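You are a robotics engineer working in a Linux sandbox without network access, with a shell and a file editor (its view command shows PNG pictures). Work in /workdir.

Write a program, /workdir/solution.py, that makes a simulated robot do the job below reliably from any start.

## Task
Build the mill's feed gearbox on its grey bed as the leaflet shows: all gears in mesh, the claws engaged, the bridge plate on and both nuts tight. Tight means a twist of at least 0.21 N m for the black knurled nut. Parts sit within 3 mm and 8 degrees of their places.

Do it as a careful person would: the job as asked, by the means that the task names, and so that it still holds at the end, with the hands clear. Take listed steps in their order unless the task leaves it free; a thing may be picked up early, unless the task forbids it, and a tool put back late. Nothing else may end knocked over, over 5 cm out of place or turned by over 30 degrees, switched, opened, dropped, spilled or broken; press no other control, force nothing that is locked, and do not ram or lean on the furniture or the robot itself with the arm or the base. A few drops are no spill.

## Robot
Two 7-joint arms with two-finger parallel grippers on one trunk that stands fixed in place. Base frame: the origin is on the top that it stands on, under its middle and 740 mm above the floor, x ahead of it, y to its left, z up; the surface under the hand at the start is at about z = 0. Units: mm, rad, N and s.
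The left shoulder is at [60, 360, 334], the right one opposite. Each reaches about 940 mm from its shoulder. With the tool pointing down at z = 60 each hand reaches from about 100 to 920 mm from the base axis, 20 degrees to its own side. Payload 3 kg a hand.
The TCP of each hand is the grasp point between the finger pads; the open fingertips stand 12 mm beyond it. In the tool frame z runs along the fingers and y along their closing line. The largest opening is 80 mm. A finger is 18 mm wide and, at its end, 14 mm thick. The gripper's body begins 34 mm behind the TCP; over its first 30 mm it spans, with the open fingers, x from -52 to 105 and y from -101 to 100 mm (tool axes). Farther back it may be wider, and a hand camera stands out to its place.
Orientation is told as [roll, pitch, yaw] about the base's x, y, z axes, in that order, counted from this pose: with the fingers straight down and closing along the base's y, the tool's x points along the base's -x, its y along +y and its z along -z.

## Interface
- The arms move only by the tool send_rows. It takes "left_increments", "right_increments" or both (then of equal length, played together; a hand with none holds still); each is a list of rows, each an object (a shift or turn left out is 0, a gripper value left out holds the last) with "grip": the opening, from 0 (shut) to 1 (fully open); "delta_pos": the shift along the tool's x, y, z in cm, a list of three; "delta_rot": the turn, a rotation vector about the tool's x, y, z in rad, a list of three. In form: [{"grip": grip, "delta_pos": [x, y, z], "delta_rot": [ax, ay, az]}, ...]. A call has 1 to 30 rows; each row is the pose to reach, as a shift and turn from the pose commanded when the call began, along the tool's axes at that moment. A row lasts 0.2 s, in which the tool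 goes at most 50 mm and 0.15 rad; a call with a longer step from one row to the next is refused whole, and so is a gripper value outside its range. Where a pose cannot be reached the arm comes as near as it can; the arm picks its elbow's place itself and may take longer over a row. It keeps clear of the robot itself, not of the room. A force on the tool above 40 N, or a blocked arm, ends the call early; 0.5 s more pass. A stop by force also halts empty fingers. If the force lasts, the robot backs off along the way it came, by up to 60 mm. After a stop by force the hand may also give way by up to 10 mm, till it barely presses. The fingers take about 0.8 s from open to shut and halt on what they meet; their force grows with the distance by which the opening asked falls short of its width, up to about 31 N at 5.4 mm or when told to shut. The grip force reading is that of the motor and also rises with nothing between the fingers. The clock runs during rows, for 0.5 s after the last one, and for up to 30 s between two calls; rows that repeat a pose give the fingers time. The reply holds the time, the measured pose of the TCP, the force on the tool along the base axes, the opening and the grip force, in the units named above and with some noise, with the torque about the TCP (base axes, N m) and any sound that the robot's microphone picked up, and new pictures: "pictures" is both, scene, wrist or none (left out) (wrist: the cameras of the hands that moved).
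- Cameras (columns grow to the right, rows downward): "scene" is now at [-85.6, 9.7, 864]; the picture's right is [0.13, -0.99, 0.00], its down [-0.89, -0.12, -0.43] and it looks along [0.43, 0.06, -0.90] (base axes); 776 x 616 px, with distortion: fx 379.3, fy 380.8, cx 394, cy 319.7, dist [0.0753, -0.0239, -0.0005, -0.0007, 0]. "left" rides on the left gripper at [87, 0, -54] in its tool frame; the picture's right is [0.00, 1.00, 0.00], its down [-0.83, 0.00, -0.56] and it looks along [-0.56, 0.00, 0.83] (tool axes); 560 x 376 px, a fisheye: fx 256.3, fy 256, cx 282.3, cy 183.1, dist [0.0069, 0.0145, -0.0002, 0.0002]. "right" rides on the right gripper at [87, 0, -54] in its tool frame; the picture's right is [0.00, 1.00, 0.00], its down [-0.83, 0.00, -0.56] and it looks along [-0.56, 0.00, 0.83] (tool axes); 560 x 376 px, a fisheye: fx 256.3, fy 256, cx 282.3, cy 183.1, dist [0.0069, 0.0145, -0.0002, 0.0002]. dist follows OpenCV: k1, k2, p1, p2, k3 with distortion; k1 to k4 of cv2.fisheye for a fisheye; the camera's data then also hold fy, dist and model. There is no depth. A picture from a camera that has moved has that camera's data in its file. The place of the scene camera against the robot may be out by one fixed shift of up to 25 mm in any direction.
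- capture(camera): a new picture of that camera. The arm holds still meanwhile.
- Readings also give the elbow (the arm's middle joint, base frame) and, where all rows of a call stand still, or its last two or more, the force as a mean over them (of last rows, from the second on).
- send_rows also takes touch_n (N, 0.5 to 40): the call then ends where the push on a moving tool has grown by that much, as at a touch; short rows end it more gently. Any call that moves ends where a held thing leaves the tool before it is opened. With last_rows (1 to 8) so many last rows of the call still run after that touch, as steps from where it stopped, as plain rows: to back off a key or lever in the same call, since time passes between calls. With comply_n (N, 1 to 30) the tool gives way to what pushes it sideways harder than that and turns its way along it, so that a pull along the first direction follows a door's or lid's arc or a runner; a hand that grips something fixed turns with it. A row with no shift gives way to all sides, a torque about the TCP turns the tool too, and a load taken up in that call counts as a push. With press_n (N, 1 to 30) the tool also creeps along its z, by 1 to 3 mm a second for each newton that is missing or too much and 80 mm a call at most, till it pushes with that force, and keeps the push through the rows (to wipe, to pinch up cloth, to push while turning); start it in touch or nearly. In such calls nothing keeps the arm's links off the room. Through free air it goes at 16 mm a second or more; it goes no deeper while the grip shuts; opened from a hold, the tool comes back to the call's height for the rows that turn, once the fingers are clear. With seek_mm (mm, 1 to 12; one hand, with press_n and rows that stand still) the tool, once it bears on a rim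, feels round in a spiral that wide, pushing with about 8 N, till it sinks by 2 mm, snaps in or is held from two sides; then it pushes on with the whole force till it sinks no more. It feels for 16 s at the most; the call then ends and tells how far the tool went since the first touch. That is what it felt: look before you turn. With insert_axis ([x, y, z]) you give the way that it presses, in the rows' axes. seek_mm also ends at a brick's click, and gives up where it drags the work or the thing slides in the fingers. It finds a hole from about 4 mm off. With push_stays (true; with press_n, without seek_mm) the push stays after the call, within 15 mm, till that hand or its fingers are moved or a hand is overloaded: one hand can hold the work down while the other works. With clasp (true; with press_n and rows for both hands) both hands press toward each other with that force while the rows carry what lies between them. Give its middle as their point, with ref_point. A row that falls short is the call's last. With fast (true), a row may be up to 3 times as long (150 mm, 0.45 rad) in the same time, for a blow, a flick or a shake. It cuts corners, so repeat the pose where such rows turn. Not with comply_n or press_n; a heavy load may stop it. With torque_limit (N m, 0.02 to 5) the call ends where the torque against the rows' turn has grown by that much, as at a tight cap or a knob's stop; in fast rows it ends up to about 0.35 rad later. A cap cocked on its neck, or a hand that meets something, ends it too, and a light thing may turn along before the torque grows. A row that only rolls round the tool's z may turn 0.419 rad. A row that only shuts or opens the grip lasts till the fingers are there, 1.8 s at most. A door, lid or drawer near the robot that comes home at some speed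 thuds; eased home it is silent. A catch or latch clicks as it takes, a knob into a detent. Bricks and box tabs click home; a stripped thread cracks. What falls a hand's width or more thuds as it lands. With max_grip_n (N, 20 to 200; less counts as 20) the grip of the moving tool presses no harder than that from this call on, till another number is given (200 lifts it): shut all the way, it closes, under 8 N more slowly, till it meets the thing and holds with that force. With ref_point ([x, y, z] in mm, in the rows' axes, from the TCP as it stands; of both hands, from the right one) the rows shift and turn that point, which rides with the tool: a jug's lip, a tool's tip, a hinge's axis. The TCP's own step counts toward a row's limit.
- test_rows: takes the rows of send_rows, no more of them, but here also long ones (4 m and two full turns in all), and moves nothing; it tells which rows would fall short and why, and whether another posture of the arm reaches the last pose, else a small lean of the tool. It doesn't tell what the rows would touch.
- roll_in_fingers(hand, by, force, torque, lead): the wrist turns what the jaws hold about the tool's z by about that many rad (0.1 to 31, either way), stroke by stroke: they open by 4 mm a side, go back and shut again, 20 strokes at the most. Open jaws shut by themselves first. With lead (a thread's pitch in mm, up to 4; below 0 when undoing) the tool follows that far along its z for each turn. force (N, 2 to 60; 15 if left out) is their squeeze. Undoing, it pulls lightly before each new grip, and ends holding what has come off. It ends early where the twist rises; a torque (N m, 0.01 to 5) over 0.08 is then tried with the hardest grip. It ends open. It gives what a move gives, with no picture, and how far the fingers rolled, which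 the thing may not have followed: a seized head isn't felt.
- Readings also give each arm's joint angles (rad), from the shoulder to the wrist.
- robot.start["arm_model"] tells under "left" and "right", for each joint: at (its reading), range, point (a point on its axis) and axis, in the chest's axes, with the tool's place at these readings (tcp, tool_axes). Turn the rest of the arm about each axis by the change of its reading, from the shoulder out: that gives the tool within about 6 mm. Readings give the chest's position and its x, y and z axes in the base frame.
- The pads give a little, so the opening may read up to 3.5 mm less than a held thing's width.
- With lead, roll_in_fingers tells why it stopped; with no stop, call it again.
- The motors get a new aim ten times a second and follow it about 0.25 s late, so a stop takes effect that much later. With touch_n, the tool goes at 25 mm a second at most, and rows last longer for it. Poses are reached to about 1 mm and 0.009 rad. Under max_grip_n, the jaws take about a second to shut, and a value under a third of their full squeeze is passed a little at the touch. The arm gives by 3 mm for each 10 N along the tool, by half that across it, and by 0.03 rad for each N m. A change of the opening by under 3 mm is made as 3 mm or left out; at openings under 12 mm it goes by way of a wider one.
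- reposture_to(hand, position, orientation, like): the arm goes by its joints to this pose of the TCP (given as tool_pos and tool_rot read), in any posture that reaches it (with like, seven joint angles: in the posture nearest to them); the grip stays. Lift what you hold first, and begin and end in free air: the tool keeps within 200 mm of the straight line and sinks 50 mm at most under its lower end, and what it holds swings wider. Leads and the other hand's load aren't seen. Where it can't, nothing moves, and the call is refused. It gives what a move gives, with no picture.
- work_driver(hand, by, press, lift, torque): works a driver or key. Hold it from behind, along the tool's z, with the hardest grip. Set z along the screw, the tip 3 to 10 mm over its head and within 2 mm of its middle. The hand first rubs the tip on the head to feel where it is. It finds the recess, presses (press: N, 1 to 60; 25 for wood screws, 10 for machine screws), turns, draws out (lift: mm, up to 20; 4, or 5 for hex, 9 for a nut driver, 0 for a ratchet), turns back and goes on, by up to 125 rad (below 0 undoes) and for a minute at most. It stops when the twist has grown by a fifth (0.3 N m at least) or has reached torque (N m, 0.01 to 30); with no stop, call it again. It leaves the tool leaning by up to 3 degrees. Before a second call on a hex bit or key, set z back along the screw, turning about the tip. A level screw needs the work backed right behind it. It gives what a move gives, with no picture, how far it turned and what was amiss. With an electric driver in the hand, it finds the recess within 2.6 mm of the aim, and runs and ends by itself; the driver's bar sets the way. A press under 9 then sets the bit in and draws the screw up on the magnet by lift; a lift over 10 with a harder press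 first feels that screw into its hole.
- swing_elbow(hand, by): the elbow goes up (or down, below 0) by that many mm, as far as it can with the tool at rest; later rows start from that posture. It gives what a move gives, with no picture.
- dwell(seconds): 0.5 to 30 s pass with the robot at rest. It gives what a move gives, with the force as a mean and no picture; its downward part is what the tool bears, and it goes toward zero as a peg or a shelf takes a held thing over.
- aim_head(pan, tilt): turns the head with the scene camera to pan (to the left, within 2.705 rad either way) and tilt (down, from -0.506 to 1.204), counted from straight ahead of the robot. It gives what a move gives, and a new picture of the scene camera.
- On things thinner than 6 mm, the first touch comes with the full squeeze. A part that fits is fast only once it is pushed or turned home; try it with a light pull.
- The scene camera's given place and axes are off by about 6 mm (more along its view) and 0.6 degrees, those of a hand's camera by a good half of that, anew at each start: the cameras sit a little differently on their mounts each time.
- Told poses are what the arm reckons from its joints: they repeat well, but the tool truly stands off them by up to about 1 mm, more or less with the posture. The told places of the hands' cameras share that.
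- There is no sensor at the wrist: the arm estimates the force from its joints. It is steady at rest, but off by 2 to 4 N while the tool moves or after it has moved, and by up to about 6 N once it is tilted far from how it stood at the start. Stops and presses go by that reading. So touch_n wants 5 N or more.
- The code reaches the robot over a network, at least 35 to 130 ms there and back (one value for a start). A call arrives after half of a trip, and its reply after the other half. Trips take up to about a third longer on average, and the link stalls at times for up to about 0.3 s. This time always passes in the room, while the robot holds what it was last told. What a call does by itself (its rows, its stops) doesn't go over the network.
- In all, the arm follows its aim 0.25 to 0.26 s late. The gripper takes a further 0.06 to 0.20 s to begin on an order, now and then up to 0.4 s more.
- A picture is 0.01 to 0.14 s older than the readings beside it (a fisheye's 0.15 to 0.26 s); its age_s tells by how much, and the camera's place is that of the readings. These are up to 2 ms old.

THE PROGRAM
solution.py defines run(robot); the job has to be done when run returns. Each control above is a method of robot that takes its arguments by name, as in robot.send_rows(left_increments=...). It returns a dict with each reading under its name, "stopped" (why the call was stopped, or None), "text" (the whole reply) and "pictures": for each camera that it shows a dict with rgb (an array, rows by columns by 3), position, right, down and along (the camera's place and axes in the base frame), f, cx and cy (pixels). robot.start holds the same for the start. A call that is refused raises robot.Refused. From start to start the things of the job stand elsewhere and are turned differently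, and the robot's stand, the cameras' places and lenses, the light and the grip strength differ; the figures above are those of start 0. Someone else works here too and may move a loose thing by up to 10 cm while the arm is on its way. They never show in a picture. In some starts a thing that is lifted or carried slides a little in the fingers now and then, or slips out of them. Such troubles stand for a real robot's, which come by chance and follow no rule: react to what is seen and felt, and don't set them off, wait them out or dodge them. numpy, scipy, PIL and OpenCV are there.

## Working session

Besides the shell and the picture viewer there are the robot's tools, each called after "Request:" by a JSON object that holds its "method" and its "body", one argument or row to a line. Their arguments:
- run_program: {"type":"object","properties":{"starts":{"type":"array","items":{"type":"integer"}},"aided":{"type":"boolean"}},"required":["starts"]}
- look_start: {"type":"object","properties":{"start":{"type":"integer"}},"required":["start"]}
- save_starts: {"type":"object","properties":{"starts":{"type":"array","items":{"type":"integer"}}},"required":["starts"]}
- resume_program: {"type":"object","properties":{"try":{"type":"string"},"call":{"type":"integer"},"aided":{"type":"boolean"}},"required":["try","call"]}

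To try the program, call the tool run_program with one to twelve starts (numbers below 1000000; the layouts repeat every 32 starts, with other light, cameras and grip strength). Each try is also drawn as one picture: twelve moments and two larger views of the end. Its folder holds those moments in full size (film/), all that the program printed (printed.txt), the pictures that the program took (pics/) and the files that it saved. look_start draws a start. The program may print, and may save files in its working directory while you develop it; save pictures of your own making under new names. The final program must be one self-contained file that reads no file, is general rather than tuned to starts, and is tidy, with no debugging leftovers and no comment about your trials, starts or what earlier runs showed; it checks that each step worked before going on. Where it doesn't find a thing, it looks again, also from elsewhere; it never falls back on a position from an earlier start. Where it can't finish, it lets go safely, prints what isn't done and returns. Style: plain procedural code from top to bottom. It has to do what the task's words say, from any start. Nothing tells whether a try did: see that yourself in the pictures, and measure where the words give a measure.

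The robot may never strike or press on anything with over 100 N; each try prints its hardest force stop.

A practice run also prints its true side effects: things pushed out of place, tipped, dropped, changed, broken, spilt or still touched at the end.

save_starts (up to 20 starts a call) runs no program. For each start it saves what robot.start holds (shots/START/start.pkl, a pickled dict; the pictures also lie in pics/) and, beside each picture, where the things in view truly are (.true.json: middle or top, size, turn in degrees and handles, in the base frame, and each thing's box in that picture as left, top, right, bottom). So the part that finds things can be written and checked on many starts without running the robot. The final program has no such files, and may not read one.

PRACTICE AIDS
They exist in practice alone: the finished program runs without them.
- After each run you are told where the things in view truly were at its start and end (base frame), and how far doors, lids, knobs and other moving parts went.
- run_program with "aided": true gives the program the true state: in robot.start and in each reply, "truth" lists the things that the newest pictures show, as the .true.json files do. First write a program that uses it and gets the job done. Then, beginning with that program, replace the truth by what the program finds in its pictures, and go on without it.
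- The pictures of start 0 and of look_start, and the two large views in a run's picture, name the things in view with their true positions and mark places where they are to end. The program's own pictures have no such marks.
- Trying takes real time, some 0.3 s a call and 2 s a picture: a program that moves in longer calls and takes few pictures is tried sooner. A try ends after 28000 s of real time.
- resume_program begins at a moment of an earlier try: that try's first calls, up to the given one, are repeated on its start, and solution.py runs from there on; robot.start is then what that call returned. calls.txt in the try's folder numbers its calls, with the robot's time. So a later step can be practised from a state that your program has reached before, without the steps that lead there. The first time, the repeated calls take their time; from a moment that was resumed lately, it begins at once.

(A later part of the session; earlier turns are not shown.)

View /workdir/tmp/m.png

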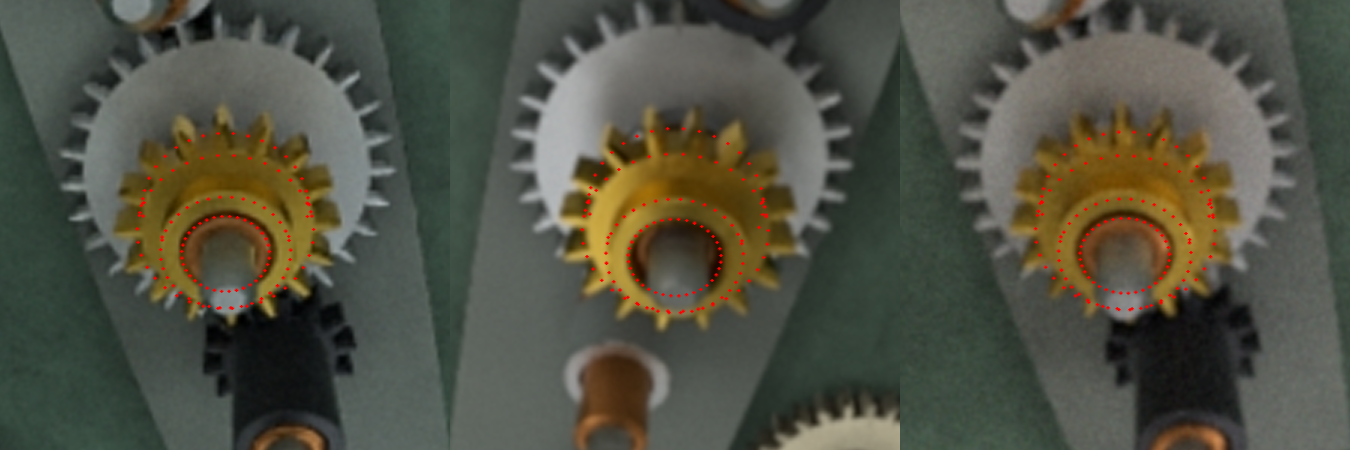

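```bash
cd /workdir && wc -l src/*.py && cat src/a_head.py src/b_arm.py
```

```text
   246 src/a_head.py
   151 src/b_arm.py
   117 src/c_see.py
    88 src/d_fit.py
   155 src/e_survey.py
   130 src/f_plan.py
   273 src/f_refind.py
   517 src/g_steps.py
    79 src/x_kin.py
    60 src/x_vis.py
    41 src/y_dbg.py
    21 src/z_drop.py
     5 src/z_peek.py
     9 src/z_survey.py
    40 src/z_t1.py
     7 src/z_t2.py
    19 src/z_t3.py
    37 src/z_t4.py
    40 src/z_t5.py
    26 src/z_t6.py
  2061 total
"""Builds the mill's feed gearbox on its bed. Lengths are in mm, angles in rad, forces in N."""
import cv2
import numpy as np
from scipy.optimize import least_squares
from scipy.spatial import KDTree
from scipy.spatial.transform import Rotation
import pickle, time  #DBG

UP = np.array([0., 0., 1.])
LEVEL = np.eye(3)[:2]
RING = np.array([(np.cos(angle), np.sin(angle), 0.) for angle in np.arange(36) * np.pi / 18])
ALL_YAWS = np.arange(24) * np.pi / 12

# The robot.
HANDS = ('right', 'left')
OTHER = {'right': 'left', 'left': 'right'}
SIDE = {'right': 1, 'left': -1}
DOWNWARD = np.diag([-1., 1., -1.])      # the tool's axes at roll = pitch = yaw = 0
UPPER_ARM, ELBOW_CRANK, FOREARM, WRIST_CRANK, HAND_LENGTH = 316., 82.5, 384., 88., 206.7
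MOUNT = np.array([87., 0., -54.]), np.array([[0., -.827, -.5622], [1., 0., 0.], [0., -.5622, .827]])
BRACKET = (80., 36.)                            # how far the mast's bracket hides the bench, ahead and sideways
TRAVEL_HEIGHT, APPROACH_HEIGHT = 195., 165.     # of the TCP, for moves by the joints and for straight ones
TILTS = (0., .2, .35, -.35, .55, .7, .85, .95)  # of the hand, where it cannot come straight down
DIPS = (-.42, -.55)                             # tilts in which it takes a lying part to stand it up
TIPPING_ANGLE = 1.45                            # by which it tips a part that is upside down
FINGER_ROOM, NARROW_ROOM = 14., 2.              # how much wider than a part the fingers come down
RELEASE_ROOM = 9.                               # and go up
MOST_SLIDE = 8.                                 # by which a part may have slid down in the fingers
DETOUR_COST = 20.                               # of putting a part down and taking it again
NUT_GRIP = 30.                                  # which limits the twist on a nut

# Where a hand looks over the bench from: angle toward the other arm, distance from its shoulder, height and tilt.
NEAR_SPOTS = [(inward, 400., 300., .45) for inward in (-.35, .15, .65, 1.15)]
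FAR_SPOTS = [(inward, 540., 290., .25) for inward in (1.1, .6, .1, -.5)] + [(inward, 400., 300., .45) for inward in (-.9, -1.45)]

# The bed. Places on it are counted along its length from the middle axle, positive toward the nearer stud.
BED_MIDDLE, BED_TOP, HOLE_RADIUS = -7.5, 20., 5.2
AXLE_PLACES, AXLE_TOP = (52.5, 0., -52.5), 81.
STUD_PLACES, STUD_TOP, THREAD_PITCH = (100., -115.), 86., 1.25
STAND_PLACES, STAND_FLOOR = (-40., 0., 40.), 6.
KIT_REACH = 440.        # the kit lies within this distance to either side of its bed
WALL_DISTANCE = 470.    # behind the bed

# Colours as middle and spread of (log brightness, log red/green, log blue/green) against the mat.
COLOURS = {
    'mat': ((0., 0., 0.), (2., .07, .06)),
    'grey': ((.25, .17, .11), (.3, .06, .06)),
    'bright': ((.85, .19, .15), (.33, .06, .06)),
    'black': ((-.2, .17, .18), (.35, .07, .07)),
    'cream': ((.75, .25, 0.), (.35, .06, .07)),
    'brass': ((.3, .38, -.85), (.6, .14, .3)),
    'copper': ((-.1, .56, -.3), (.6, .17, .2)),
    'wood': ((.1, .46, -.28), (.35, .08, .1)),
    'blue': ((0., .03, .33), (.6, .1, .11)),
}

# The things as they stand upright, with heights from their foot.
#   size: length, width and height of a flat thing      body: (radius, bottom, top) of a round thing's cylinders
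#   rims: (radius, height) of its sharp edges           teeth: their number and outer radius
#   face: (inner radius, outer radius, height) of the coloured face by which it is known
#   grips: (width between the fingers, height of the TCP, steepest tilt of the hand)
#   lying: height of the foot and slope of the axis when it lies on its side
THINGS = {
    'bed': dict(size=(265., 84., BED_TOP), colour='grey'),
    'lugs': dict(size=(310., 26., 10.), colour='grey'),
    'stand': dict(size=(128., 48., 20.), colour='wood'),
    'plate': dict(size=(244., 30., 10.), colour='bright', grips=[(30., 13.5, .35)]),
    'stud': dict(body=[(4., 0., 66.)], rims=[(3., 66.)]),
    'axle': dict(body=[(5., 0., 76.)], rims=[(2.9, 0.), (2.9, 76.)], colour='bright', face=(0., 3., 76.),
                 grips=[(10., 63., 1.)], lying=(5., 0.), reversible=True),
    'bush': dict(body=[(12.4, 0., 4.), (7.9, 4., 47.)], colour='copper', face=(4.5, 8., 47.),
                 rims=[(5., 0.), (12.4, 0.), (12.4, 4.), (7.9, 46.8), (5., 46.8)],
                 grips=[(16., 42., 1.)], lying=(12.7, -.104)),
    'black gear': dict(body=[(14.5, 0., 12.), (12.2, 12., 42.)], teeth=(14, 20.), colour='black', face=(8.5, 12.2, 42.),
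                       rims=[(8.2, 0.), (14.5, 0.), (14.5, 11.2), (12.2, 41.3), (8.2, 41.3)],
                       grips=[(24., 39., 1.)], lying=(22., -.24)),
    'steel gear': dict(body=[(31.7, 0., 12.), (13.6, 12., 18.)], teeth=(28, 37.5), colour='bright', face=(14., 32., 12.), height=23.,
                       rims=[(8.1, 0.), (31.7, 0.), (31.7, 11.), (13.6, 17.2), (8.1, 17.2)],
                       grips=[(27., 24.7, .35), (74., 13.5, .85)], lying=(37., 0.)),
    'spacer': dict(body=[(12.3, 0., 23.)], colour='bright', face=(8.5, 12.3, 22.5),
                   rims=[(8.1, 0.), (12.3, 0.), (12.3, 22.1), (8.1, 22.1)],
                   grips=[(24., 26., 1.)], lying=(12., 0.), reversible=True),
    'brass gear': dict(body=[(17., 5., 17.), (12., 17., 24.)], teeth=(16, 22.5), colour='brass',
                       face=(9., 18., 20.), rims=[(8.1, 5.5), (17., 5.5), (17., 16.3), (12., 23.3), (8.1, 23.3)],
                       grips=[(44., 19., 1.), (24., 30., .35)], lying=(22., 0.)),
    'cream gear': dict(body=[(29.3, 0., 12.), (13.6, 12., 19.)], teeth=(26, 35.), colour='cream', face=(9., 30., 12.),
                       rims=[(8.1, 0.), (29.3, 0.), (29.3, 11.), (13.6, 18.), (8.1, 18.)],
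                       grips=[(69., 13.5, .85), (27., 25., .35)], lying=(34.5, 0.)),
    'pillar': dict(body=[(10.2, 0., 48.)], colour='blue', face=(4., 10.3, 47.5),
                   rims=[(4., 0.), (10.2, 0.), (10.2, 47.2), (4., 47.2)],
                   grips=[(20., 42., 1.)], lying=(10., 0.), reversible=True),
    'nut': dict(body=[(8.7, 0., 5.), (14.8, 5., 17.)], colour='black', face=(5., 14.4, 17.),
                rims=[(4.4, .3), (8.7, .3), (8.7, 5.), (14.8, 5.5), (14.8, 16.2), (4.4, 16.2)],
                grips=[(29., 17., 1.)], lying=(14.6, 0.)),
}

# The leaflet's steps as (part, place on the bed, height of the part's foot when it is home).
STEPS = ([('axle', along, 5.) for along in AXLE_PLACES] + [('bush', along, 20.) for along in AXLE_PLACES] +
         [('black gear', 52.5, 24.), ('steel gear', 0., 24.), ('spacer', -52.5, 24.), ('brass gear', 0., 42.),
          ('cream gear', -52.5, 47.)] + [('pillar', along, 20.) for along in STUD_PLACES] +
         [('plate', BED_MIDDLE, 68.)] + [('nut', along, 78.) for along in STUD_PLACES])

# Parts that may have to be turned to go home: how high they stand when teeth or claws meet end on, and the turns to try.
TURNS = {'steel gear': (12., (.11, .055, -.055, .028, -.083, .083, -.028)),
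         'cream gear': (12., (.12, .06, -.06, .03, -.09, .09, -.03)),
         'brass gear': (5., (.7, -.7, .35, -.35, 1.05, -1.05)),
         'plate': (0., (.012, -.012, .024, -.024))}

S = {}      # all that the program has learnt so far


class Stuck(Exception):
    """A step cannot be finished."""


class Dropped(Exception):
    """The part has left the fingers."""


# ---------------------------------------------------------------- geometry

def turn(axis, angle):
    x, y, z = axis
    k = np.array([[0., -z, y], [z, 0., -x], [-y, x, 0.]])
    return np.eye(3) + np.sin(angle) * k + (1 - np.cos(angle)) * k @ k


def turn_vector(matrix):
    return cv2.Rodrigues(matrix)[0].ravel()


def dot(a, b):
    return np.sum(a * b, -1, keepdims=True)


def unit(vector):
    return vector / np.sqrt(dot(vector, vector))


def wrap(angle, period=2 * np.pi):
    return (angle + period / 2) % period - period / 2


def heading(angle):
    return np.stack([np.cos(angle), np.sin(angle), np.zeros_like(angle)], -1)


def bearing(vector):
    return float(np.arctan2(vector[1], vector[0]))


def at_height(point, z):
    return np.array([point[0], point[1], z], float)


def apart(a, b):
    return float(np.hypot(a[0] - b[0], a[1] - b[1]))


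def floor_grid(centre, reach_x, reach_y, cell):
    xs, ys = (centre[axis] + np.linspace(-reach, reach, round(2 * reach / cell) + 1) for axis, reach in enumerate((reach_x, reach_y)))
    return np.dstack(np.meshgrid(xs, ys, [0.], indexing='ij'))


def yaw_of(axes):
    return bearing(axes[:, 1]) - np.pi / 2


def tool_axes(yaw, tilt=0.):
    """Fingers down; a tilt about the closing line lifts the camera's side of the hand."""
    return turn(UP, yaw) @ turn((0., 1., 0.), tilt) @ DOWNWARD


# ---------------------------------------------------------------- things
# A thing has a kind, the place of its foot, a yaw, and a lean by which its top is tipped toward that yaw.

def add_thing(kind, place, yaw=0., loose=True):
    S['things'].append(dict(kind=kind, place=place, yaw=yaw, lean=0., loose=loose, failed=set()))
    return S['things'][-1]


def is_flat(kind):
    return 'size' in THINGS[kind]


def height_of(kind):
    return THINGS[kind]['size'][2] if is_flat(kind) else THINGS[kind].get('height', THINGS[kind]['body'][-1][2])


def axes_of(thing):
    return turn(UP, thing['yaw']) @ turn((0., 1., 0.), thing['lean'])


def middle_of(thing):
    return thing['place'] + axes_of(thing)[:, 2] * height_of(thing['kind']) / 2


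def shell(kind):
    """The cylinders of a round thing, teeth included."""
    body = THINGS[kind]['body']
    widest = max(body)[0]
    return [(THINGS[kind].get('teeth', (0, widest))[1] if radius == widest else radius, bottom, top) for radius, bottom, top in body]


def column(radius, bottom, top):
    rings = [(r, top) for r in np.arange(radius, 0, -8.)] + [(radius, z) for z in np.arange(bottom, top - 3, 10.)]
    return np.vstack([r * RING[::1 if r > 14 else 3] + z * UP for r, z in rings])


def cloud(thing):
    """Points on the outside of a thing."""
    if is_flat(thing['kind']):
        length, width, top = THINGS[thing['kind']]['size']
        face = floor_grid((0, 0), length / 2, width / 2, 4.)
        edge = np.vstack([face[0], face[-1], face[:, 0], face[:, -1]])
        points = np.vstack([face.reshape(-1, 3) + top * UP] + [edge + z * UP for z in np.arange(0., top, 5.)])
    else:
        points = np.vstack([column(*piece) for piece in shell(thing['kind'])])
    return thing['place'] + points @ axes_of(thing).T


def footprint(thing, points, margin):
    """Which of these points lie within the margin of a thing, seen from above."""
    kind = thing['kind']
    local = np.abs((points - middle_of(thing)) @ turn(UP, thing['yaw']))[..., :2]
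    if is_flat(kind):
        return (local - np.array(THINGS[kind]['size'][:2]) / 2).max(-1) < margin
    if is_lying(thing):
        return (local - (height_of(kind) / 2, max(shell(kind))[0])).max(-1) < margin
    return np.linalg.norm(local, axis=-1) < max(shell(kind))[0] + margin


def is_lying(thing):
    return 0 < thing['lean'] < np.pi


def others_than(thing):
    return [other for other in S['things'] if other is not thing]


def on_bed(hand, along, z=0.):
    """A point over the bed's middle line, as that arm reckons it."""
    x, y, yaw = S['bed'][hand]
    return np.array([x, y, z]) + along * heading(yaw)


# ---------------------------------------------------------------- the arms

def call(name, **arguments):
    reply = getattr(S['robot'], name)(**arguments)
    if 'left_tool_pos' in reply:
        S['reading'] = reply
    if reply.get('stopped') and 'touch_n' not in arguments and 'torque_limit' not in arguments: log('   STOP', name, reply['stopped'][:150], [pose(h)[0] for h in HANDS])  #DBG
    if 'sound' in reply.get('text', ''): log('   SOUND', reply['text'][reply['text'].find('sound'):][:80])  #DBG
    return reply


def pose(hand):
    reading = S['reading']
    axes = Rotation.from_euler('xyz', reading[hand + '_tool_rot']).as_matrix() @ DOWNWARD
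    return np.array(reading[hand + '_tool_pos']), axes


def opening(hand):
    return S['reading'][hand + '_gripper_width']


def shoulder(hand):
    return np.array(S['model'][hand]['point'][0]) + S['chest']


def around_shoulder(hand, inward, distance, z, tilt=0.):
    """The pose at that angle (toward the other arm) and distance from a shoulder, with the camera on the near side."""
    angle = SIDE[hand] * inward
    return at_height(shoulder(hand) + distance * heading(angle), z), tool_axes(angle, tilt)


def posture(hand, pos, axes):
    """The easiest joint angles for a pose and how strained they are, or None where there are none.
    They are sought over the last joint's range and both ways of the wrist. The left arm mirrors the right."""
    mirror = np.array([1., SIDE[hand], 1.])
    tool_x, tool_y, tool_z = (axes * np.outer(mirror, mirror)).T
    q7 = np.tile(np.arange(-3.4, 1.85, .1), 2)[:, None]
    crank = np.sin(q7) * tool_y - np.cos(q7) * tool_x
    wrist = (pos - shoulder(hand)) * mirror - HAND_LENGTH * tool_z - WRIST_CRANK * crank

    bends = np.linspace(3.1, .5, 60)
    along = FOREARM + UPPER_ARM * np.cos(bends) + ELBOW_CRANK * np.sin(bends)
    across = ELBOW_CRANK * (np.cos(bends) - 1) - UPPER_ARM * np.sin(bends)
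    span = np.sqrt(dot(wrist, wrist))
    q4, along, across = (np.interp(span, np.hypot(along, across), table) for table in (bends, along, across))

    ratio = along / np.hypot(dot(wrist, crank), dot(wrist, tool_z))
    way = np.repeat([-1, 1], len(q7) // 2)[:, None]
    q6 = wrap(np.arctan2(dot(wrist, crank), dot(wrist, tool_z)) + way * np.arccos(np.minimum(ratio, 1)))
    forearm = np.cos(q6) * tool_z + np.sin(q6) * crank
    fore_x = (wrist - along * forearm) / across
    upper, upper_x = np.cos(q4) * forearm - np.sin(q4) * fore_x, np.sin(q4) * forearm + np.cos(q4) * fore_x
    wrist_x = np.sin(q6) * tool_z - np.cos(q6) * crank
    q5 = np.arctan2(dot(wrist_x, np.cross(forearm, fore_x)), dot(wrist_x, fore_x))
    lean = np.where(dot(upper * (1, 1, 0), wrist) < 0, -1, 1)
    q1 = np.arctan2(lean * upper[:, 1:2], lean * upper[:, :1])
    q2 = lean * np.arccos(np.clip(upper[:, 2:], -1, 1))
    hinge = heading(q1[:, 0] + np.pi / 2)
    q3 = np.arctan2(dot(upper_x, hinge), dot(upper_x, np.cross(hinge, upper)))

    joints = np.hstack([q1, q2, q3, q4, q5, q6, q7])
    low, high = np.transpose(S['model'][hand]['range'])
    elbow_height = UPPER_ARM * upper[:, 2] + ELBOW_CRANK * upper_x[:, 2]
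    valid = ((joints > low + .035) & (joints < high - .035)).all(1) & (ratio[:, 0] < 1) & (q4[:, 0] > .62)
    valid &= (elbow_height > 0) & (np.abs(q5[:, 0]) < 1.7) & (wrist[:, 2] + shoulder(hand)[2] > 150)
    if not valid.any():
        return None
    twisted = np.abs(q5) * (1.5 + 200 * np.maximum(q4 - 2.9, 0))
    strain = (320 - elbow_height) / 80 + (twisted + .15 * (q7 + .7) ** 2 + 6 * np.maximum(np.abs(q4 - 1.9) - .9, 0))[:, 0]
    best = np.where(valid, strain, np.inf).argmin()
    return joints[best], strain[best]


def tool_pose(hand, joints):
    model = S['model'][hand]
    pos, axes = np.array(model['tcp']), np.transpose(model['tool_axes'])
    for point, axis, angle in list(zip(model['point'], model['axis'], joints - model['at']))[::-1]:
        pos, axes = point + turn(axis, angle) @ (pos - point), turn(axis, angle) @ axes
    return pos + S['chest'], axes


def check_hold(hand):
    held = S['held']
    if held and held['hand'] == hand:
        if 'left the tool' in (S['reading']['stopped'] or '') or opening(hand) < held['width'] - 5:
            raise Dropped


def jump(hand, pos, axes):
    """Goes to a pose by the joints, if the way is clear. Tells whether it got there."""
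    found = posture(hand, pos, axes)
    if found is None or not way_is_clear(hand, found[0]):
        return False
    try:
        reply = call('reposture_to', hand=hand, position=pos.tolist(), like=found[0].tolist(),
                     orientation=Rotation.from_matrix(axes @ DOWNWARD).as_euler('xyz').tolist())
    except S['robot'].Refused as refusal:
        log('   refused', hand, pose(hand)[0], pos, np.array(S['reading'][hand + '_joint angles']), found[0], refusal)  #DBG
        return False
    arrived = not reply['stopped'] and np.linalg.norm(pose(hand)[0] - pos) < 5
    S['aim'][hand] = (pos, axes) if arrived else pose(hand)
    check_hold(hand)
    return arrived


def row_to(hand, pos, axes, share=1.):
    start, start_axes = S['aim'][hand]
    return dict(delta_pos=(share * start_axes.T @ (pos - start) / 10).tolist(),
                delta_rot=(share * turn_vector(start_axes.T @ axes)).tolist())


def can_reach(hand, *poses):
    """Whether the hand can go straight from one of these poses to the next."""
    text = call('test_rows', **{hand + '_increments': [row_to(hand, *goal) for goal in poses]})['text']
    if 'fall short' in text: log('   test_rows', hand, poses[-1][0], text[text.find('row '):][:110])  #DBG
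    return 'fall short' not in text


def move(hand, pos=None, axes=None, width=None, step=40., rest=0, **options):
    """Goes straight to a pose in steps, sets the opening, and then holds still for some rows. Tells whether it got there."""
    start, start_axes = S['aim'][hand]
    pos = start if pos is None else pos
    axes = start_axes if axes is None else axes
    steps = max(np.linalg.norm(pos - start) / step, np.linalg.norm(turn_vector(start_axes.T @ axes)) / .12)
    count = int(np.clip(np.ceil(steps), 1, 30 - rest))
    rows = [row_to(hand, pos, axes, min(number / count, 1)) for number in range(1, count + rest + 1)]
    if width is not None:
        rows = [dict(row, grip=float(np.clip(width / 80, 0, 1))) for row in rows]
    reply = call('send_rows', **{hand + '_increments': rows}, **options)
    arrived = not reply['stopped'] and np.linalg.norm(pose(hand)[0] - pos) < 4
    S['aim'][hand] = (pos, axes) if arrived and 'press_n' not in options else pose(hand)
    check_hold(hand)
    return arrived


def set_opening(hand, width):
    move(hand, width=width, rest=3)


def rise(hand, z=APPROACH_HEIGHT):
    pos = S['aim'][hand][0]
    if pos[2] < z - 1:
        move(hand, at_height(pos, z))


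def look(hand):
    move(hand, rest=1, pictures='wrist')
    keep(hand, S['reading']['pictures'][hand])  #DBG
    return make_view(hand, S['reading']['pictures'][hand], *pose(hand))
```

```bash
cd /workdir && cat src/f_plan.py src/f_refind.py
```

```text
# ---------------------------------------------------------------- keeping clear

def robot_body(hand):
    """Points on the mast, the arms' bases and the other arm's shoulder."""
    mast = at_height(S['chest'], 0.)
    pieces = [(mast, 55., 0., 15.), (mast, 37., 15., 140.), (mast - (35., 0., 0.), 37., 140., 450.),
              (shoulder(hand), 94., 0., 200.), (shoulder(OTHER[hand]), 101., 0., 240.), (shoulder(OTHER[hand]), 125., 240., 420.)]
    return np.vstack([at_height(centre, 0.) + column(*piece) for centre, *piece in pieces])


def obstacles(hand, skip, steps=()):
    """Points on all that stands about, but for one thing, and on the parts of these steps as they will sit."""
    seated = [dict(kind=kind, place=on_bed(hand, along, seat), yaw=S['bed'][hand][2], lean=0.) for kind, along, seat in steps]
    return np.vstack([S['clutter'], robot_body(hand)] + [cloud(thing) for thing in others_than(skip) + seated])


def gaps(points, pos, axes, width):
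    """How far each piece of the hand is from the nearest of these points."""
    inner = min(width, 80.) / 2
    pieces = np.array([
        [(-9, inner, -10), (9, inner + 14, 12)],        # finger tips
        [(-11, inner, -34), (11, inner + 28, -10)],     # finger roots
        [(-31, 0, -100), (31, 45, -34)],                # palm
        [(-31, 45, -100), (31, 102, -34)],              # ends of the body
        [(-53, 0, -100), (-31, 40, -44)],               # plug
        [(31, 0, -100), (106, 18, -42)],                # camera
        [(-60, 0, -260), (60, 60, -100)],               # wrist
    ], np.float32)
    local = np.float32((points - pos) @ axes)
    local = local[(np.abs(local + (0, 0, 120)) < (125, 125, 150)).all(1), None]
    local[..., 1] = np.abs(local[..., 1])
    return np.maximum(pieces[:, 0] - local, local - pieces[:, 1]).max(2).min(0, initial=99.)


def sees_past_mast(place, pos, axes):
    """Whether the bracket on the mast leaves the hand's camera a free line to that place."""
    line = np.linspace(place, pos + axes @ MOUNT[0], 12)[3:] - S['chest']
    return not (np.abs(line[:, :2]) < BRACKET).all(1).any()


def ways_to(hand, points, place, foot, width, tilt, yaws):
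    """The poses, as (cost, position, axes), in which the hand can come down among these points till a foot
    (given in the tool's axes) is at that place; the roomiest and easiest first. Near misses are tried a little turned."""
    points = points[np.linalg.norm(points[:, :2] - place[:2], axis=1) < 330]
    ways, near_misses = [], []
    for yaw in yaws:
        axes = tool_axes(yaw, tilt)
        pos = place - axes @ foot
        over = at_height(pos, APPROACH_HEIGHT)
        low = sees_past_mast(place, pos, axes) and posture(hand, pos, axes)
        high = low and posture(hand, over, axes)
        if high:
            room = np.minimum(gaps(points, pos, axes, width), gaps(points, over, axes, 80.))
            if room.min() > 0:
                ways.append((10 * np.exp(-room / 4).sum() + max(low[1], high[1]) + 4 * abs(tilt), pos, axes))
            elif room.min() > -5 and yaws is ALL_YAWS:
                near_misses += [yaw + change for change in (-.1, -.05, .05, .1)]
    if near_misses and not ways:
        return ways_to(hand, points, place, foot, width, tilt, near_misses)
    return sorted(ways, key=lambda way: way[0])


# ---------------------------------------------------------------- getting about

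def in_the_open(hand, pos, axes):
    """The pose above and ahead of this one that is far enough from the robot's body for a move by the joints."""
    x = pos[0]
    for centre, radius in ((shoulder(OTHER[hand]), 295.), (S['chest'], 240.), (shoulder(hand), 310.)):
        if abs(pos[1] - centre[1]) < radius:
            x = max(x, centre[0] + np.sqrt(radius ** 2 - (pos[1] - centre[1]) ** 2))
    spot = np.array([x, pos[1], max(pos[2], TRAVEL_HEIGHT)])
    return spot, turn(UP, bearing(spot - shoulder(hand)) - bearing(pos - shoulder(hand))) @ axes


def way_is_clear(hand, joints):
    """Whether the hand and its load pass all tall things when the arm goes evenly to these joint angles."""
    held = S['held'] if S['held'] and S['held']['hand'] == hand else dict(thing=None, points=np.zeros((1, 3)))
    points = np.vstack([S['clutter']] + [cloud(thing) for thing in others_than(held['thing'])])
    points = points[points[:, 2] > 40]
    tree, room = KDTree(points), []
    for between in np.linspace(S['reading'][hand + '_joint angles'], joints, 25):
        pos, axes = tool_pose(hand, between)
        room.append(min(gaps(points, pos, axes, 80.).min(), tree.query(pos + held['points'] @ axes.T, distance_upper_bound=30.)[0].min()))
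    if min(room) < min(room[0], room[-1], 13.) - 1: log('   way not clear', pose(hand)[0], pos, np.array(room).round())  #DBG
    return min(room) >= min(room[0], room[-1], 13.) - 1


def withdraw(hand):
    rise(hand)
    pos, axes = S['aim'][hand]
    spot, spot_axes = in_the_open(hand, pos, axes)
    if np.linalg.norm(spot - pos) > 1:
        move(hand, spot, spot_axes)


def swing(hand, pos, axes):
    """Takes a hand from wherever it is to a pose in the open. Where it needs room it goes by way of high points
    near the shoulder, and if need be in its easiest attitude."""
    withdraw(hand)
    start, start_axes = S['aim'][hand]
    for point, kept_axes in ((start, start_axes), (start, None), (pos, None), (pos, axes)):
        if jump(hand, pos, axes):
            return True
        spot, easy_axes = around_shoulder(hand, SIDE[hand] * bearing(point - shoulder(hand)), 420., 280.)
        jump(hand, in_the_open(hand, spot, easy_axes)[0], easy_axes if kept_axes is None else kept_axes)
    return jump(hand, pos, axes)


def travel(hand, pos, axes, *beyond):
    """Brings a hand to a pose over the bench from which it can go straight on to the poses beyond,
    with the other arm out of the way. Tells whether it got there."""
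    spot, spot_axes = in_the_open(hand, pos, axes)
    if posture(hand, spot, spot_axes) is None:
        return False
    if S['working'] != hand:
        roomy = hand == 'right' or (S['bed'] and S['bed'][hand][1] < 150)
        swing(OTHER[hand], *around_shoulder(OTHER[hand], -1.4 if roomy else -.4, 500., 380.))
        S['working'] = hand
    if not swing(hand, spot, spot_axes):
        return False
    if np.allclose(spot, pos) and not beyond:
        return True
    return can_reach(hand, (pos, axes), *beyond) and move(hand, pos, axes)


def come_over(hand, ways):
    """Brings the hand over its goal in the first of these ways that the robot can go down in. Tells whether it did."""
    return any(travel(hand, at_height(pos, APPROACH_HEIGHT), axes, (pos, axes)) for _, pos, axes in ways[:4])


# ---------------------------------------------------------------- keeping track of the parts

def shift_thing(thing, place, yaw):
    spin = wrap(yaw - thing['yaw'], np.pi)
    if thing['kind'] == 'stand':
        for axle in S['things']:
            if axle['kind'] == 'axle' and axle['loose'] and axle['place'][2] == STAND_FLOOR:
                axle.update(place=place + turn(UP, spin) @ (axle['place'] - thing['place']), failed=set())
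    thing.update(place=place, yaw=thing['yaw'] + spin, failed=set())


def follow_moves(view):
    """Takes note of loose things near the hand that no longer stand where they stood."""
    for thing in S['things']:
        if not thing['loose'] or thing['lean'] or thing['place'][2] > 0 or apart(thing['place'], view['pos']) > 260:
            continue
        others, grid = [other for other in others_than(thing) if other['kind'] != 'axle'], floor_grid(thing['place'], 130, 130, 2.)
        here = best_spot([view], thing['kind'], grid, others, thing['place'])
        if here[0] < .25 and shows(view, thing['place'] + 20 * UP, 15.):
            score, place, yaw = best_spot([view], thing['kind'], grid, others)
            log('   gone', thing['kind'], thing['place'], '%.2f' % here[0], '-> %.2f' % score, place, 'err %.1f' % terr(thing, S['reading'].get('truth')))  #DBG
            if score > max(.25, 2 * here[0]):
                log('   MOVED', thing['kind'], 'err %.1f' % terr(dict(thing, place=place), S['reading'].get('truth')))  #DBG
                shift_thing(thing, place, yaw)


def posed(thing, middle, yaw, lean):
    """A copy of a round thing in that attitude, resting on the level of that point with its middle over it."""
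    copy = dict(thing, place=np.zeros(3), yaw=yaw, lean=lean)
    rest = THINGS[thing['kind']]['lying'][0] if is_lying(copy) else height_of(thing['kind']) if lean else 0.
    return dict(copy, place=middle + at_height(-middle_of(copy), rest))


def silhouette(view, thing):
    mask = np.zeros(view['open'].shape, np.float32)
    pieces = [cloud(thing)] if is_flat(thing['kind']) else [
        thing['place'] + np.vstack([radius * RING + z * UP for z in ends]) @ axes_of(thing).T for radius, *ends in shell(thing['kind'])]
    for points in pieces:
        cv2.fillConvexPoly(mask, cv2.convexHull(np.int32(project(view, points) * 4)), 1, shift=2)
    return mask


def evidence_of(view, thing):
    """How much each pixel looks like this part, and whether it counts: flat things are a background, others hide it."""
    coloured = np.minimum(2 * likeness(view, THINGS[thing['kind']]['colour']), 1)
    evidence, weight = np.maximum(coloured, .6 - 1.2 * likeness(view, 'mat')), view['open'].copy()
    for other in others_than(thing):
        covered = cv2.dilate(silhouette(view, other), np.ones((5, 5))) > 0
        if is_flat(other['kind']):
            evidence[covered] = (coloured * (1 - likeness(view, THINGS[other['kind']]['colour'])))[covered]
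        else:
            weight[covered] = 0
    return evidence, weight


def shape_scores(view, evidence, weight, thing, shifts):
    """How well the pixels that look like a part fill its silhouette, and no more, with the part shifted by each of these."""
    inside = silhouette(view, thing)
    wider = cv2.dilate(inside, np.ones((9, 9)))
    x, y, width, height = cv2.boundingRect(np.uint8(wider))
    if min(width, height) < 10:
        return np.zeros(len(shifts))
    middle = project(view, middle_of(thing)[None])
    corners = project(view, middle_of(thing) + shifts) - middle + (x, y)
    means = []
    for mask in (inside, wider - inside):
        mask = mask[y:y + height, x:x + width]
        total, seen = (sample(cv2.matchTemplate(image, mask, cv2.TM_CCORR), corners) for image in (evidence * weight, weight))
        means.append(total / np.maximum(seen, .5 * mask.sum() + 1))
    return means[0] - means[1]


def fit_attitude(view, thing, reach=6.):
    """Fits a round thing's place, and its yaw if it lies, to its edges. Returns the fitted copy and its score."""
    place, score = fit_edges([view], thing, LEVEL, reach)
    best = dict(thing, place=place)
    for step in (.12, .04) if is_lying(thing) else ():
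        middle = middle_of(best)
        for yaw in best['yaw'] + step * np.array([-2, -1, 1, 2]):
            trial = dict(best, yaw=yaw)
            trial['place'] = trial['place'] + middle - middle_of(trial)
            place, trial_score = fit_edges([view], trial, LEVEL, 1.)
            if trial_score > score:
                best, score = dict(trial, place=place), trial_score
    return best, score


def floor_under(point):
    return max([0.] + [thing['place'][2] + height_of(thing['kind']) for thing in S['things']
                       if is_flat(thing['kind']) and footprint(thing, point, 0.)])


def identify(views, thing, near):
    """How a round part lies near this point, as a fitted copy and its score."""
    shape, shifts = THINGS[thing['kind']], floor_grid((0, 0), 30, 30, 2.).reshape(-1, 3)
    groups = [[(0., 0.)], [(yaw, np.pi / 2 - shape['lying'][1]) for yaw in ALL_YAWS[:12]]]
    if not shape.get('reversible'):
        groups += [[(0., np.pi)], [(yaw + np.pi, lean) for yaw, lean in groups[1]]]
    seen, fits = [(view, *evidence_of(view, thing)) for view in views], []
    for floor in {floor_under(near + offset) for offset in 15 * RING[::9]}:
        for group in groups:
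            trials = []
            for yaw, lean in group:
                trial = posed(thing, at_height(near, floor), yaw, lean)
                scores = np.mean([shape_scores(*sight, trial, shifts) for sight in seen], 0)
                trials.append((scores.max(), dict(trial, place=trial['place'] + shifts[scores.argmax()])))
            filled, trial = max(trials, key=lambda entry: entry[0])
            fitted = [fit_attitude(view, trial) for view in views]
            spread = np.ptp([middle_of(fit) for fit, _ in fitted], axis=0).max()
            edges = [(score - .3) * len(outline(fit, camera_place(view)[0])[0]) / 120 for view, (fit, score) in zip(views, fitted)]
            fits.append((filled + np.mean(edges) - .015 * spread, fitted[-1][0]))
            log('      try lean %.2f yaw %.2f floor %.0f' % (trial['lean'], trial['yaw'], floor), middle_of(fitted[-1][0]), 'filled %.2f' % filled, np.array([score for _, score in fitted]), np.array(edges), 'spread %.1f' % spread, '=> %.2f' % fits[-1][0])  #DBG
    return max(fits, key=lambda entry: entry[0])


def straight_edges(view, centre):
    """For each straight edge near a point, the ray to its middle and the normal of the plane in which the camera sees it."""
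    eye, axes = camera_place(view)
    colours = sample(view['colours'], project(view, centre + floor_grid((0, 0), 90, 90, .5) @ axes.T))
    edges = []
    for channel in cv2.split(np.uint8(np.clip(110 + colours * (110, 330, 330), 0, 255))):
        lines = cv2.createLineSegmentDetector(quant=1.).detect(channel)[0]
        for ends in [] if lines is None else lines.reshape(-1, 2, 2):
            rays = centre - eye + (ends[:, ::-1] / 2 - 90) @ axes[:, :2].T
            if apart(*ends) > 30:
                edges.append((rays.mean(0), unit(np.cross(*rays))))
    return edges


def axle_lines(views, near):
    """Every line, as a point and a direction, on which an axle near this point would show one of the edges in both views."""
    (eye, _), (other_eye, _) = map(camera_place, views)
    edges, other_edges = (straight_edges(view, near + 35 * UP) for view in views)
    lines = []
    for ray, normal in edges:
        for _, other_normal in other_edges:
            line = np.cross(normal, other_normal)
            point = eye + ray * ((other_eye - eye) @ other_normal) / (ray @ other_normal)
            if np.linalg.norm(line) > .25 and abs(unit(line)[2]) > .17 and apart(point, near) < 70 and -10 < point[2] < 105:
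                lines += [(point + np.linalg.solve([normal, other_normal, line], (side, other_side, 0.)), unit(line * line[2]))
                          for side in (-5., 5.) for other_side in (-5., 5.)]
    return lines


def find_raised_axle(views, axle, near):
    """An axle that stands or leans mirrors the mat, so it is known by its edges alone. Returns a score and a fitted copy."""
    lines = axle_lines(views, near)
    if not lines:
        return 0., axle
    points, directions = np.array(lines)[:, None].transpose(2, 0, 1, 3)
    points, sides = points + np.arange(-72., 73., 2.)[:, None] * directions, []
    for view in views:
        across, free = unit(np.cross(directions, points - camera_place(view)[0])), dict(view, open=evidence_of(view, axle)[1])
        for side in (across, -across):
            strength = np.cumsum(edge_strength(free, project(view, points + 4.4 * side), project(view, points + 5.6 * side)), 1)
            sides.append((strength[:, 36:] - strength[:, :-36]) / 36)
    feet = points[:, :-36] - directions
    scores = np.sqrt(np.min(sides, 0) * np.mean(sides, 0)) * (np.abs(feet[..., 2] - 14) < 18)
    fits = []
    for index in np.argsort(-scores.max(1))[:6]:
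        line = directions[index, 0]
        trial = dict(axle, place=feet[index, scores[index].argmax()], yaw=bearing(line), lean=np.arccos(line[2]))
        trials = [(trial, [line], 8.)]
        if trial['lean'] < .17:
            middle = middle_of(trial)
            trials = [(dict(axle, place=at_height(middle, floor), lean=0.), LEVEL, 3.) for floor in (floor_under(middle), STAND_FLOOR)]
        for trial, *search in trials:
            place, score = fit_edges(views, trial, *search)
            fits.append((scores[index].max() + score - (.28 if trial['lean'] else .14), dict(trial, place=place)))
    return max(fits, key=lambda fit: fit[0])


def likely_places(views, thing):
    """Places that now look like a part of that kind and did not at first, the likeliest first."""
    kind, home = thing['kind'], at_height(thing['place'], 0.)
    grid = floor_grid((270, S['bed'][S['working']][1]), 420, KIT_REACH + 340, 3.)
    size = max(min(max(shell(kind))[0], 14.), 6.)
    total, weight = np.zeros((2,) + grid.shape[:2], np.float32)
    for view in views:
        evidence, counts = evidence_of(view, thing)
        pixels = project(view, grid + size * UP)
        share = sample(counts, pixels) * np.float32(400 / np.maximum(np.linalg.norm(grid - camera_place(view)[0], axis=2), 300)) ** 6
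        total += share * sample(evidence, pixels)
        weight += share
    radius = np.linalg.norm(floor_grid((0, 0), 51, 51, 3.), axis=2)
    now = total / (weight + .05)
    scores = mean_over(now, radius < size) - mean_over(now, (radius > 36) & (radius < 51))
    before = cv2.dilate(1 - np.minimum(2 * mosaic(S['views'], 'mat', grid, 4.), 1), np.ones((3, 3)))
    for first in S['stock']:
        before[footprint(first, grid, 10 + height_of(first['kind']) / 2)] = 0
    scores -= .7 * mean_over(before, radius < size) + np.linalg.norm(grid - home, axis=2) / 2500
    D['map'] = (now, before, scores)  #DBG
    return [place for score, place, _ in peaks(scores, grid, 3, 45.) if score > .12]


def look_closely(place):
    """Up to two close pictures of a place from different sides."""
    views = []
    for hand in sorted(S['hands'], key=lambda hand: abs(apart(place, shoulder(hand)) - 480) - 100 * (hand == S['working'])):
        points = obstacles(hand, None)
        for tilt in (0., .35, .7):
            ways = ways_to(hand, points, place, tool_axes(0., tilt).T @ (-50 * np.sin(tilt), 0., -105.), 90., tilt, ALL_YAWS)
            for _ in range(2):
                ways = [way for way in ways if all(abs(wrap(yaw_of(way[2]) - yaw_of(view['axes']))) > 1. for view in views)]
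                if come_over(hand, ways):
                    move(hand, at_height(S['aim'][hand][0], 105.), width=80., rest=2)
                    views.append(look(hand))
                if len(views) == 2:
                    return views
    return views


def look_about(point):
    hand, views = S['working'], []
    line = point - shoulder(hand)
    for inward in (0., -.35, .35):
        if travel(hand, *around_shoulder(hand, SIDE[hand] * bearing(line) + inward, np.clip(np.hypot(*line[:2]) + 40, 380, 600), 260., .4)):
            views.append(look(hand))
    return views


def find_plate(views, plate):
    score, place, yaw = best_spot(views, 'plate', floor_grid(plate['place'], 260, 260, 2.), others_than(plate))
    log('   PLATE', score, place, yaw, lost_truth(plate))  #DBG
    if score > .4:
        plate.update(place=place, yaw=yaw, failed=set())
    return score > .4


def examine(views, thing, near):
    """How a part is placed near this point, as a fitted copy, or None where it does not show clearly."""
    fits = [identify(views, thing, near)]
    if apart(middle_of(fits[0][1]), near) > 25:
        fits = [identify(views, thing, at_height(middle_of(fits[0][1]), 0.))]
    if thing['kind'] == 'axle' and len(views) == 2:
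        fits.append(find_raised_axle(views, thing, near))
    for score, found in fits: log('   CANDIDATE', thing['kind'], near, '%.2f' % score, middle_of(found), 'lean %.2f yaw %.2f' % (found['lean'], found['yaw']), 'truly', lost_truth(thing))  #DBG
    clear = [(fit_edges(views, found, LEVEL, 2.)[1] - .15 * rank, found) for rank, (score, found) in enumerate(fits) if score > .6]
    return max(clear, key=lambda fit: fit[0], default=(0., None))[1]


def find_again(thing):
    """Looks for a part that is not as it was: at its last place, close by, and then all over the bench."""
    rise(S['working'])
    set_opening(S['working'], 80.)
    for stage in range(4):
        D['tag'] = 'search_' + thing['kind'][:5]; D['info'] = dict(thing)  #DBG
        views = [] if stage == 0 else look_about(thing['place']) if stage == 1 else look_over_bench()
        if thing['kind'] == 'plate':
            if views and find_plate(views, thing):
                return
            continue
        for place in likely_places(views, thing) if views else [at_height(middle_of(thing), 0.)]:
            D['tag'] = 'close_' + thing['kind'][:5]; D['info'] = dict(thing, near=place)  #DBG
            close = look_closely(place)
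            found = close and examine(close, thing, place)
            if found:
                return thing.update(found, failed=set())
    raise Stuck('the %s was not found again' % thing['kind'])


def measure(view, thing):
    """Measures a part's place closely. Tells whether it is there."""
    if thing['kind'] == 'plate':
        return fit_plate(view, thing)
    found, score = fit_attitude(view, thing, 11. if thing['lean'] else 6.)
    log('   fit', thing['kind'], found['place'], 'moved', found['place'] - thing['place'], '%.2f' % (found['yaw'] - thing['yaw']), 'score %.2f' % score, 'truth %.1f' % terr(found, S['reading'].get('truth')))  #DBG
    if score < .4 or (thing['place'][2] == 0 and identify([view], thing, thing['place'])[1]['lean']):
        return False
    thing.update(found)
    return True
```

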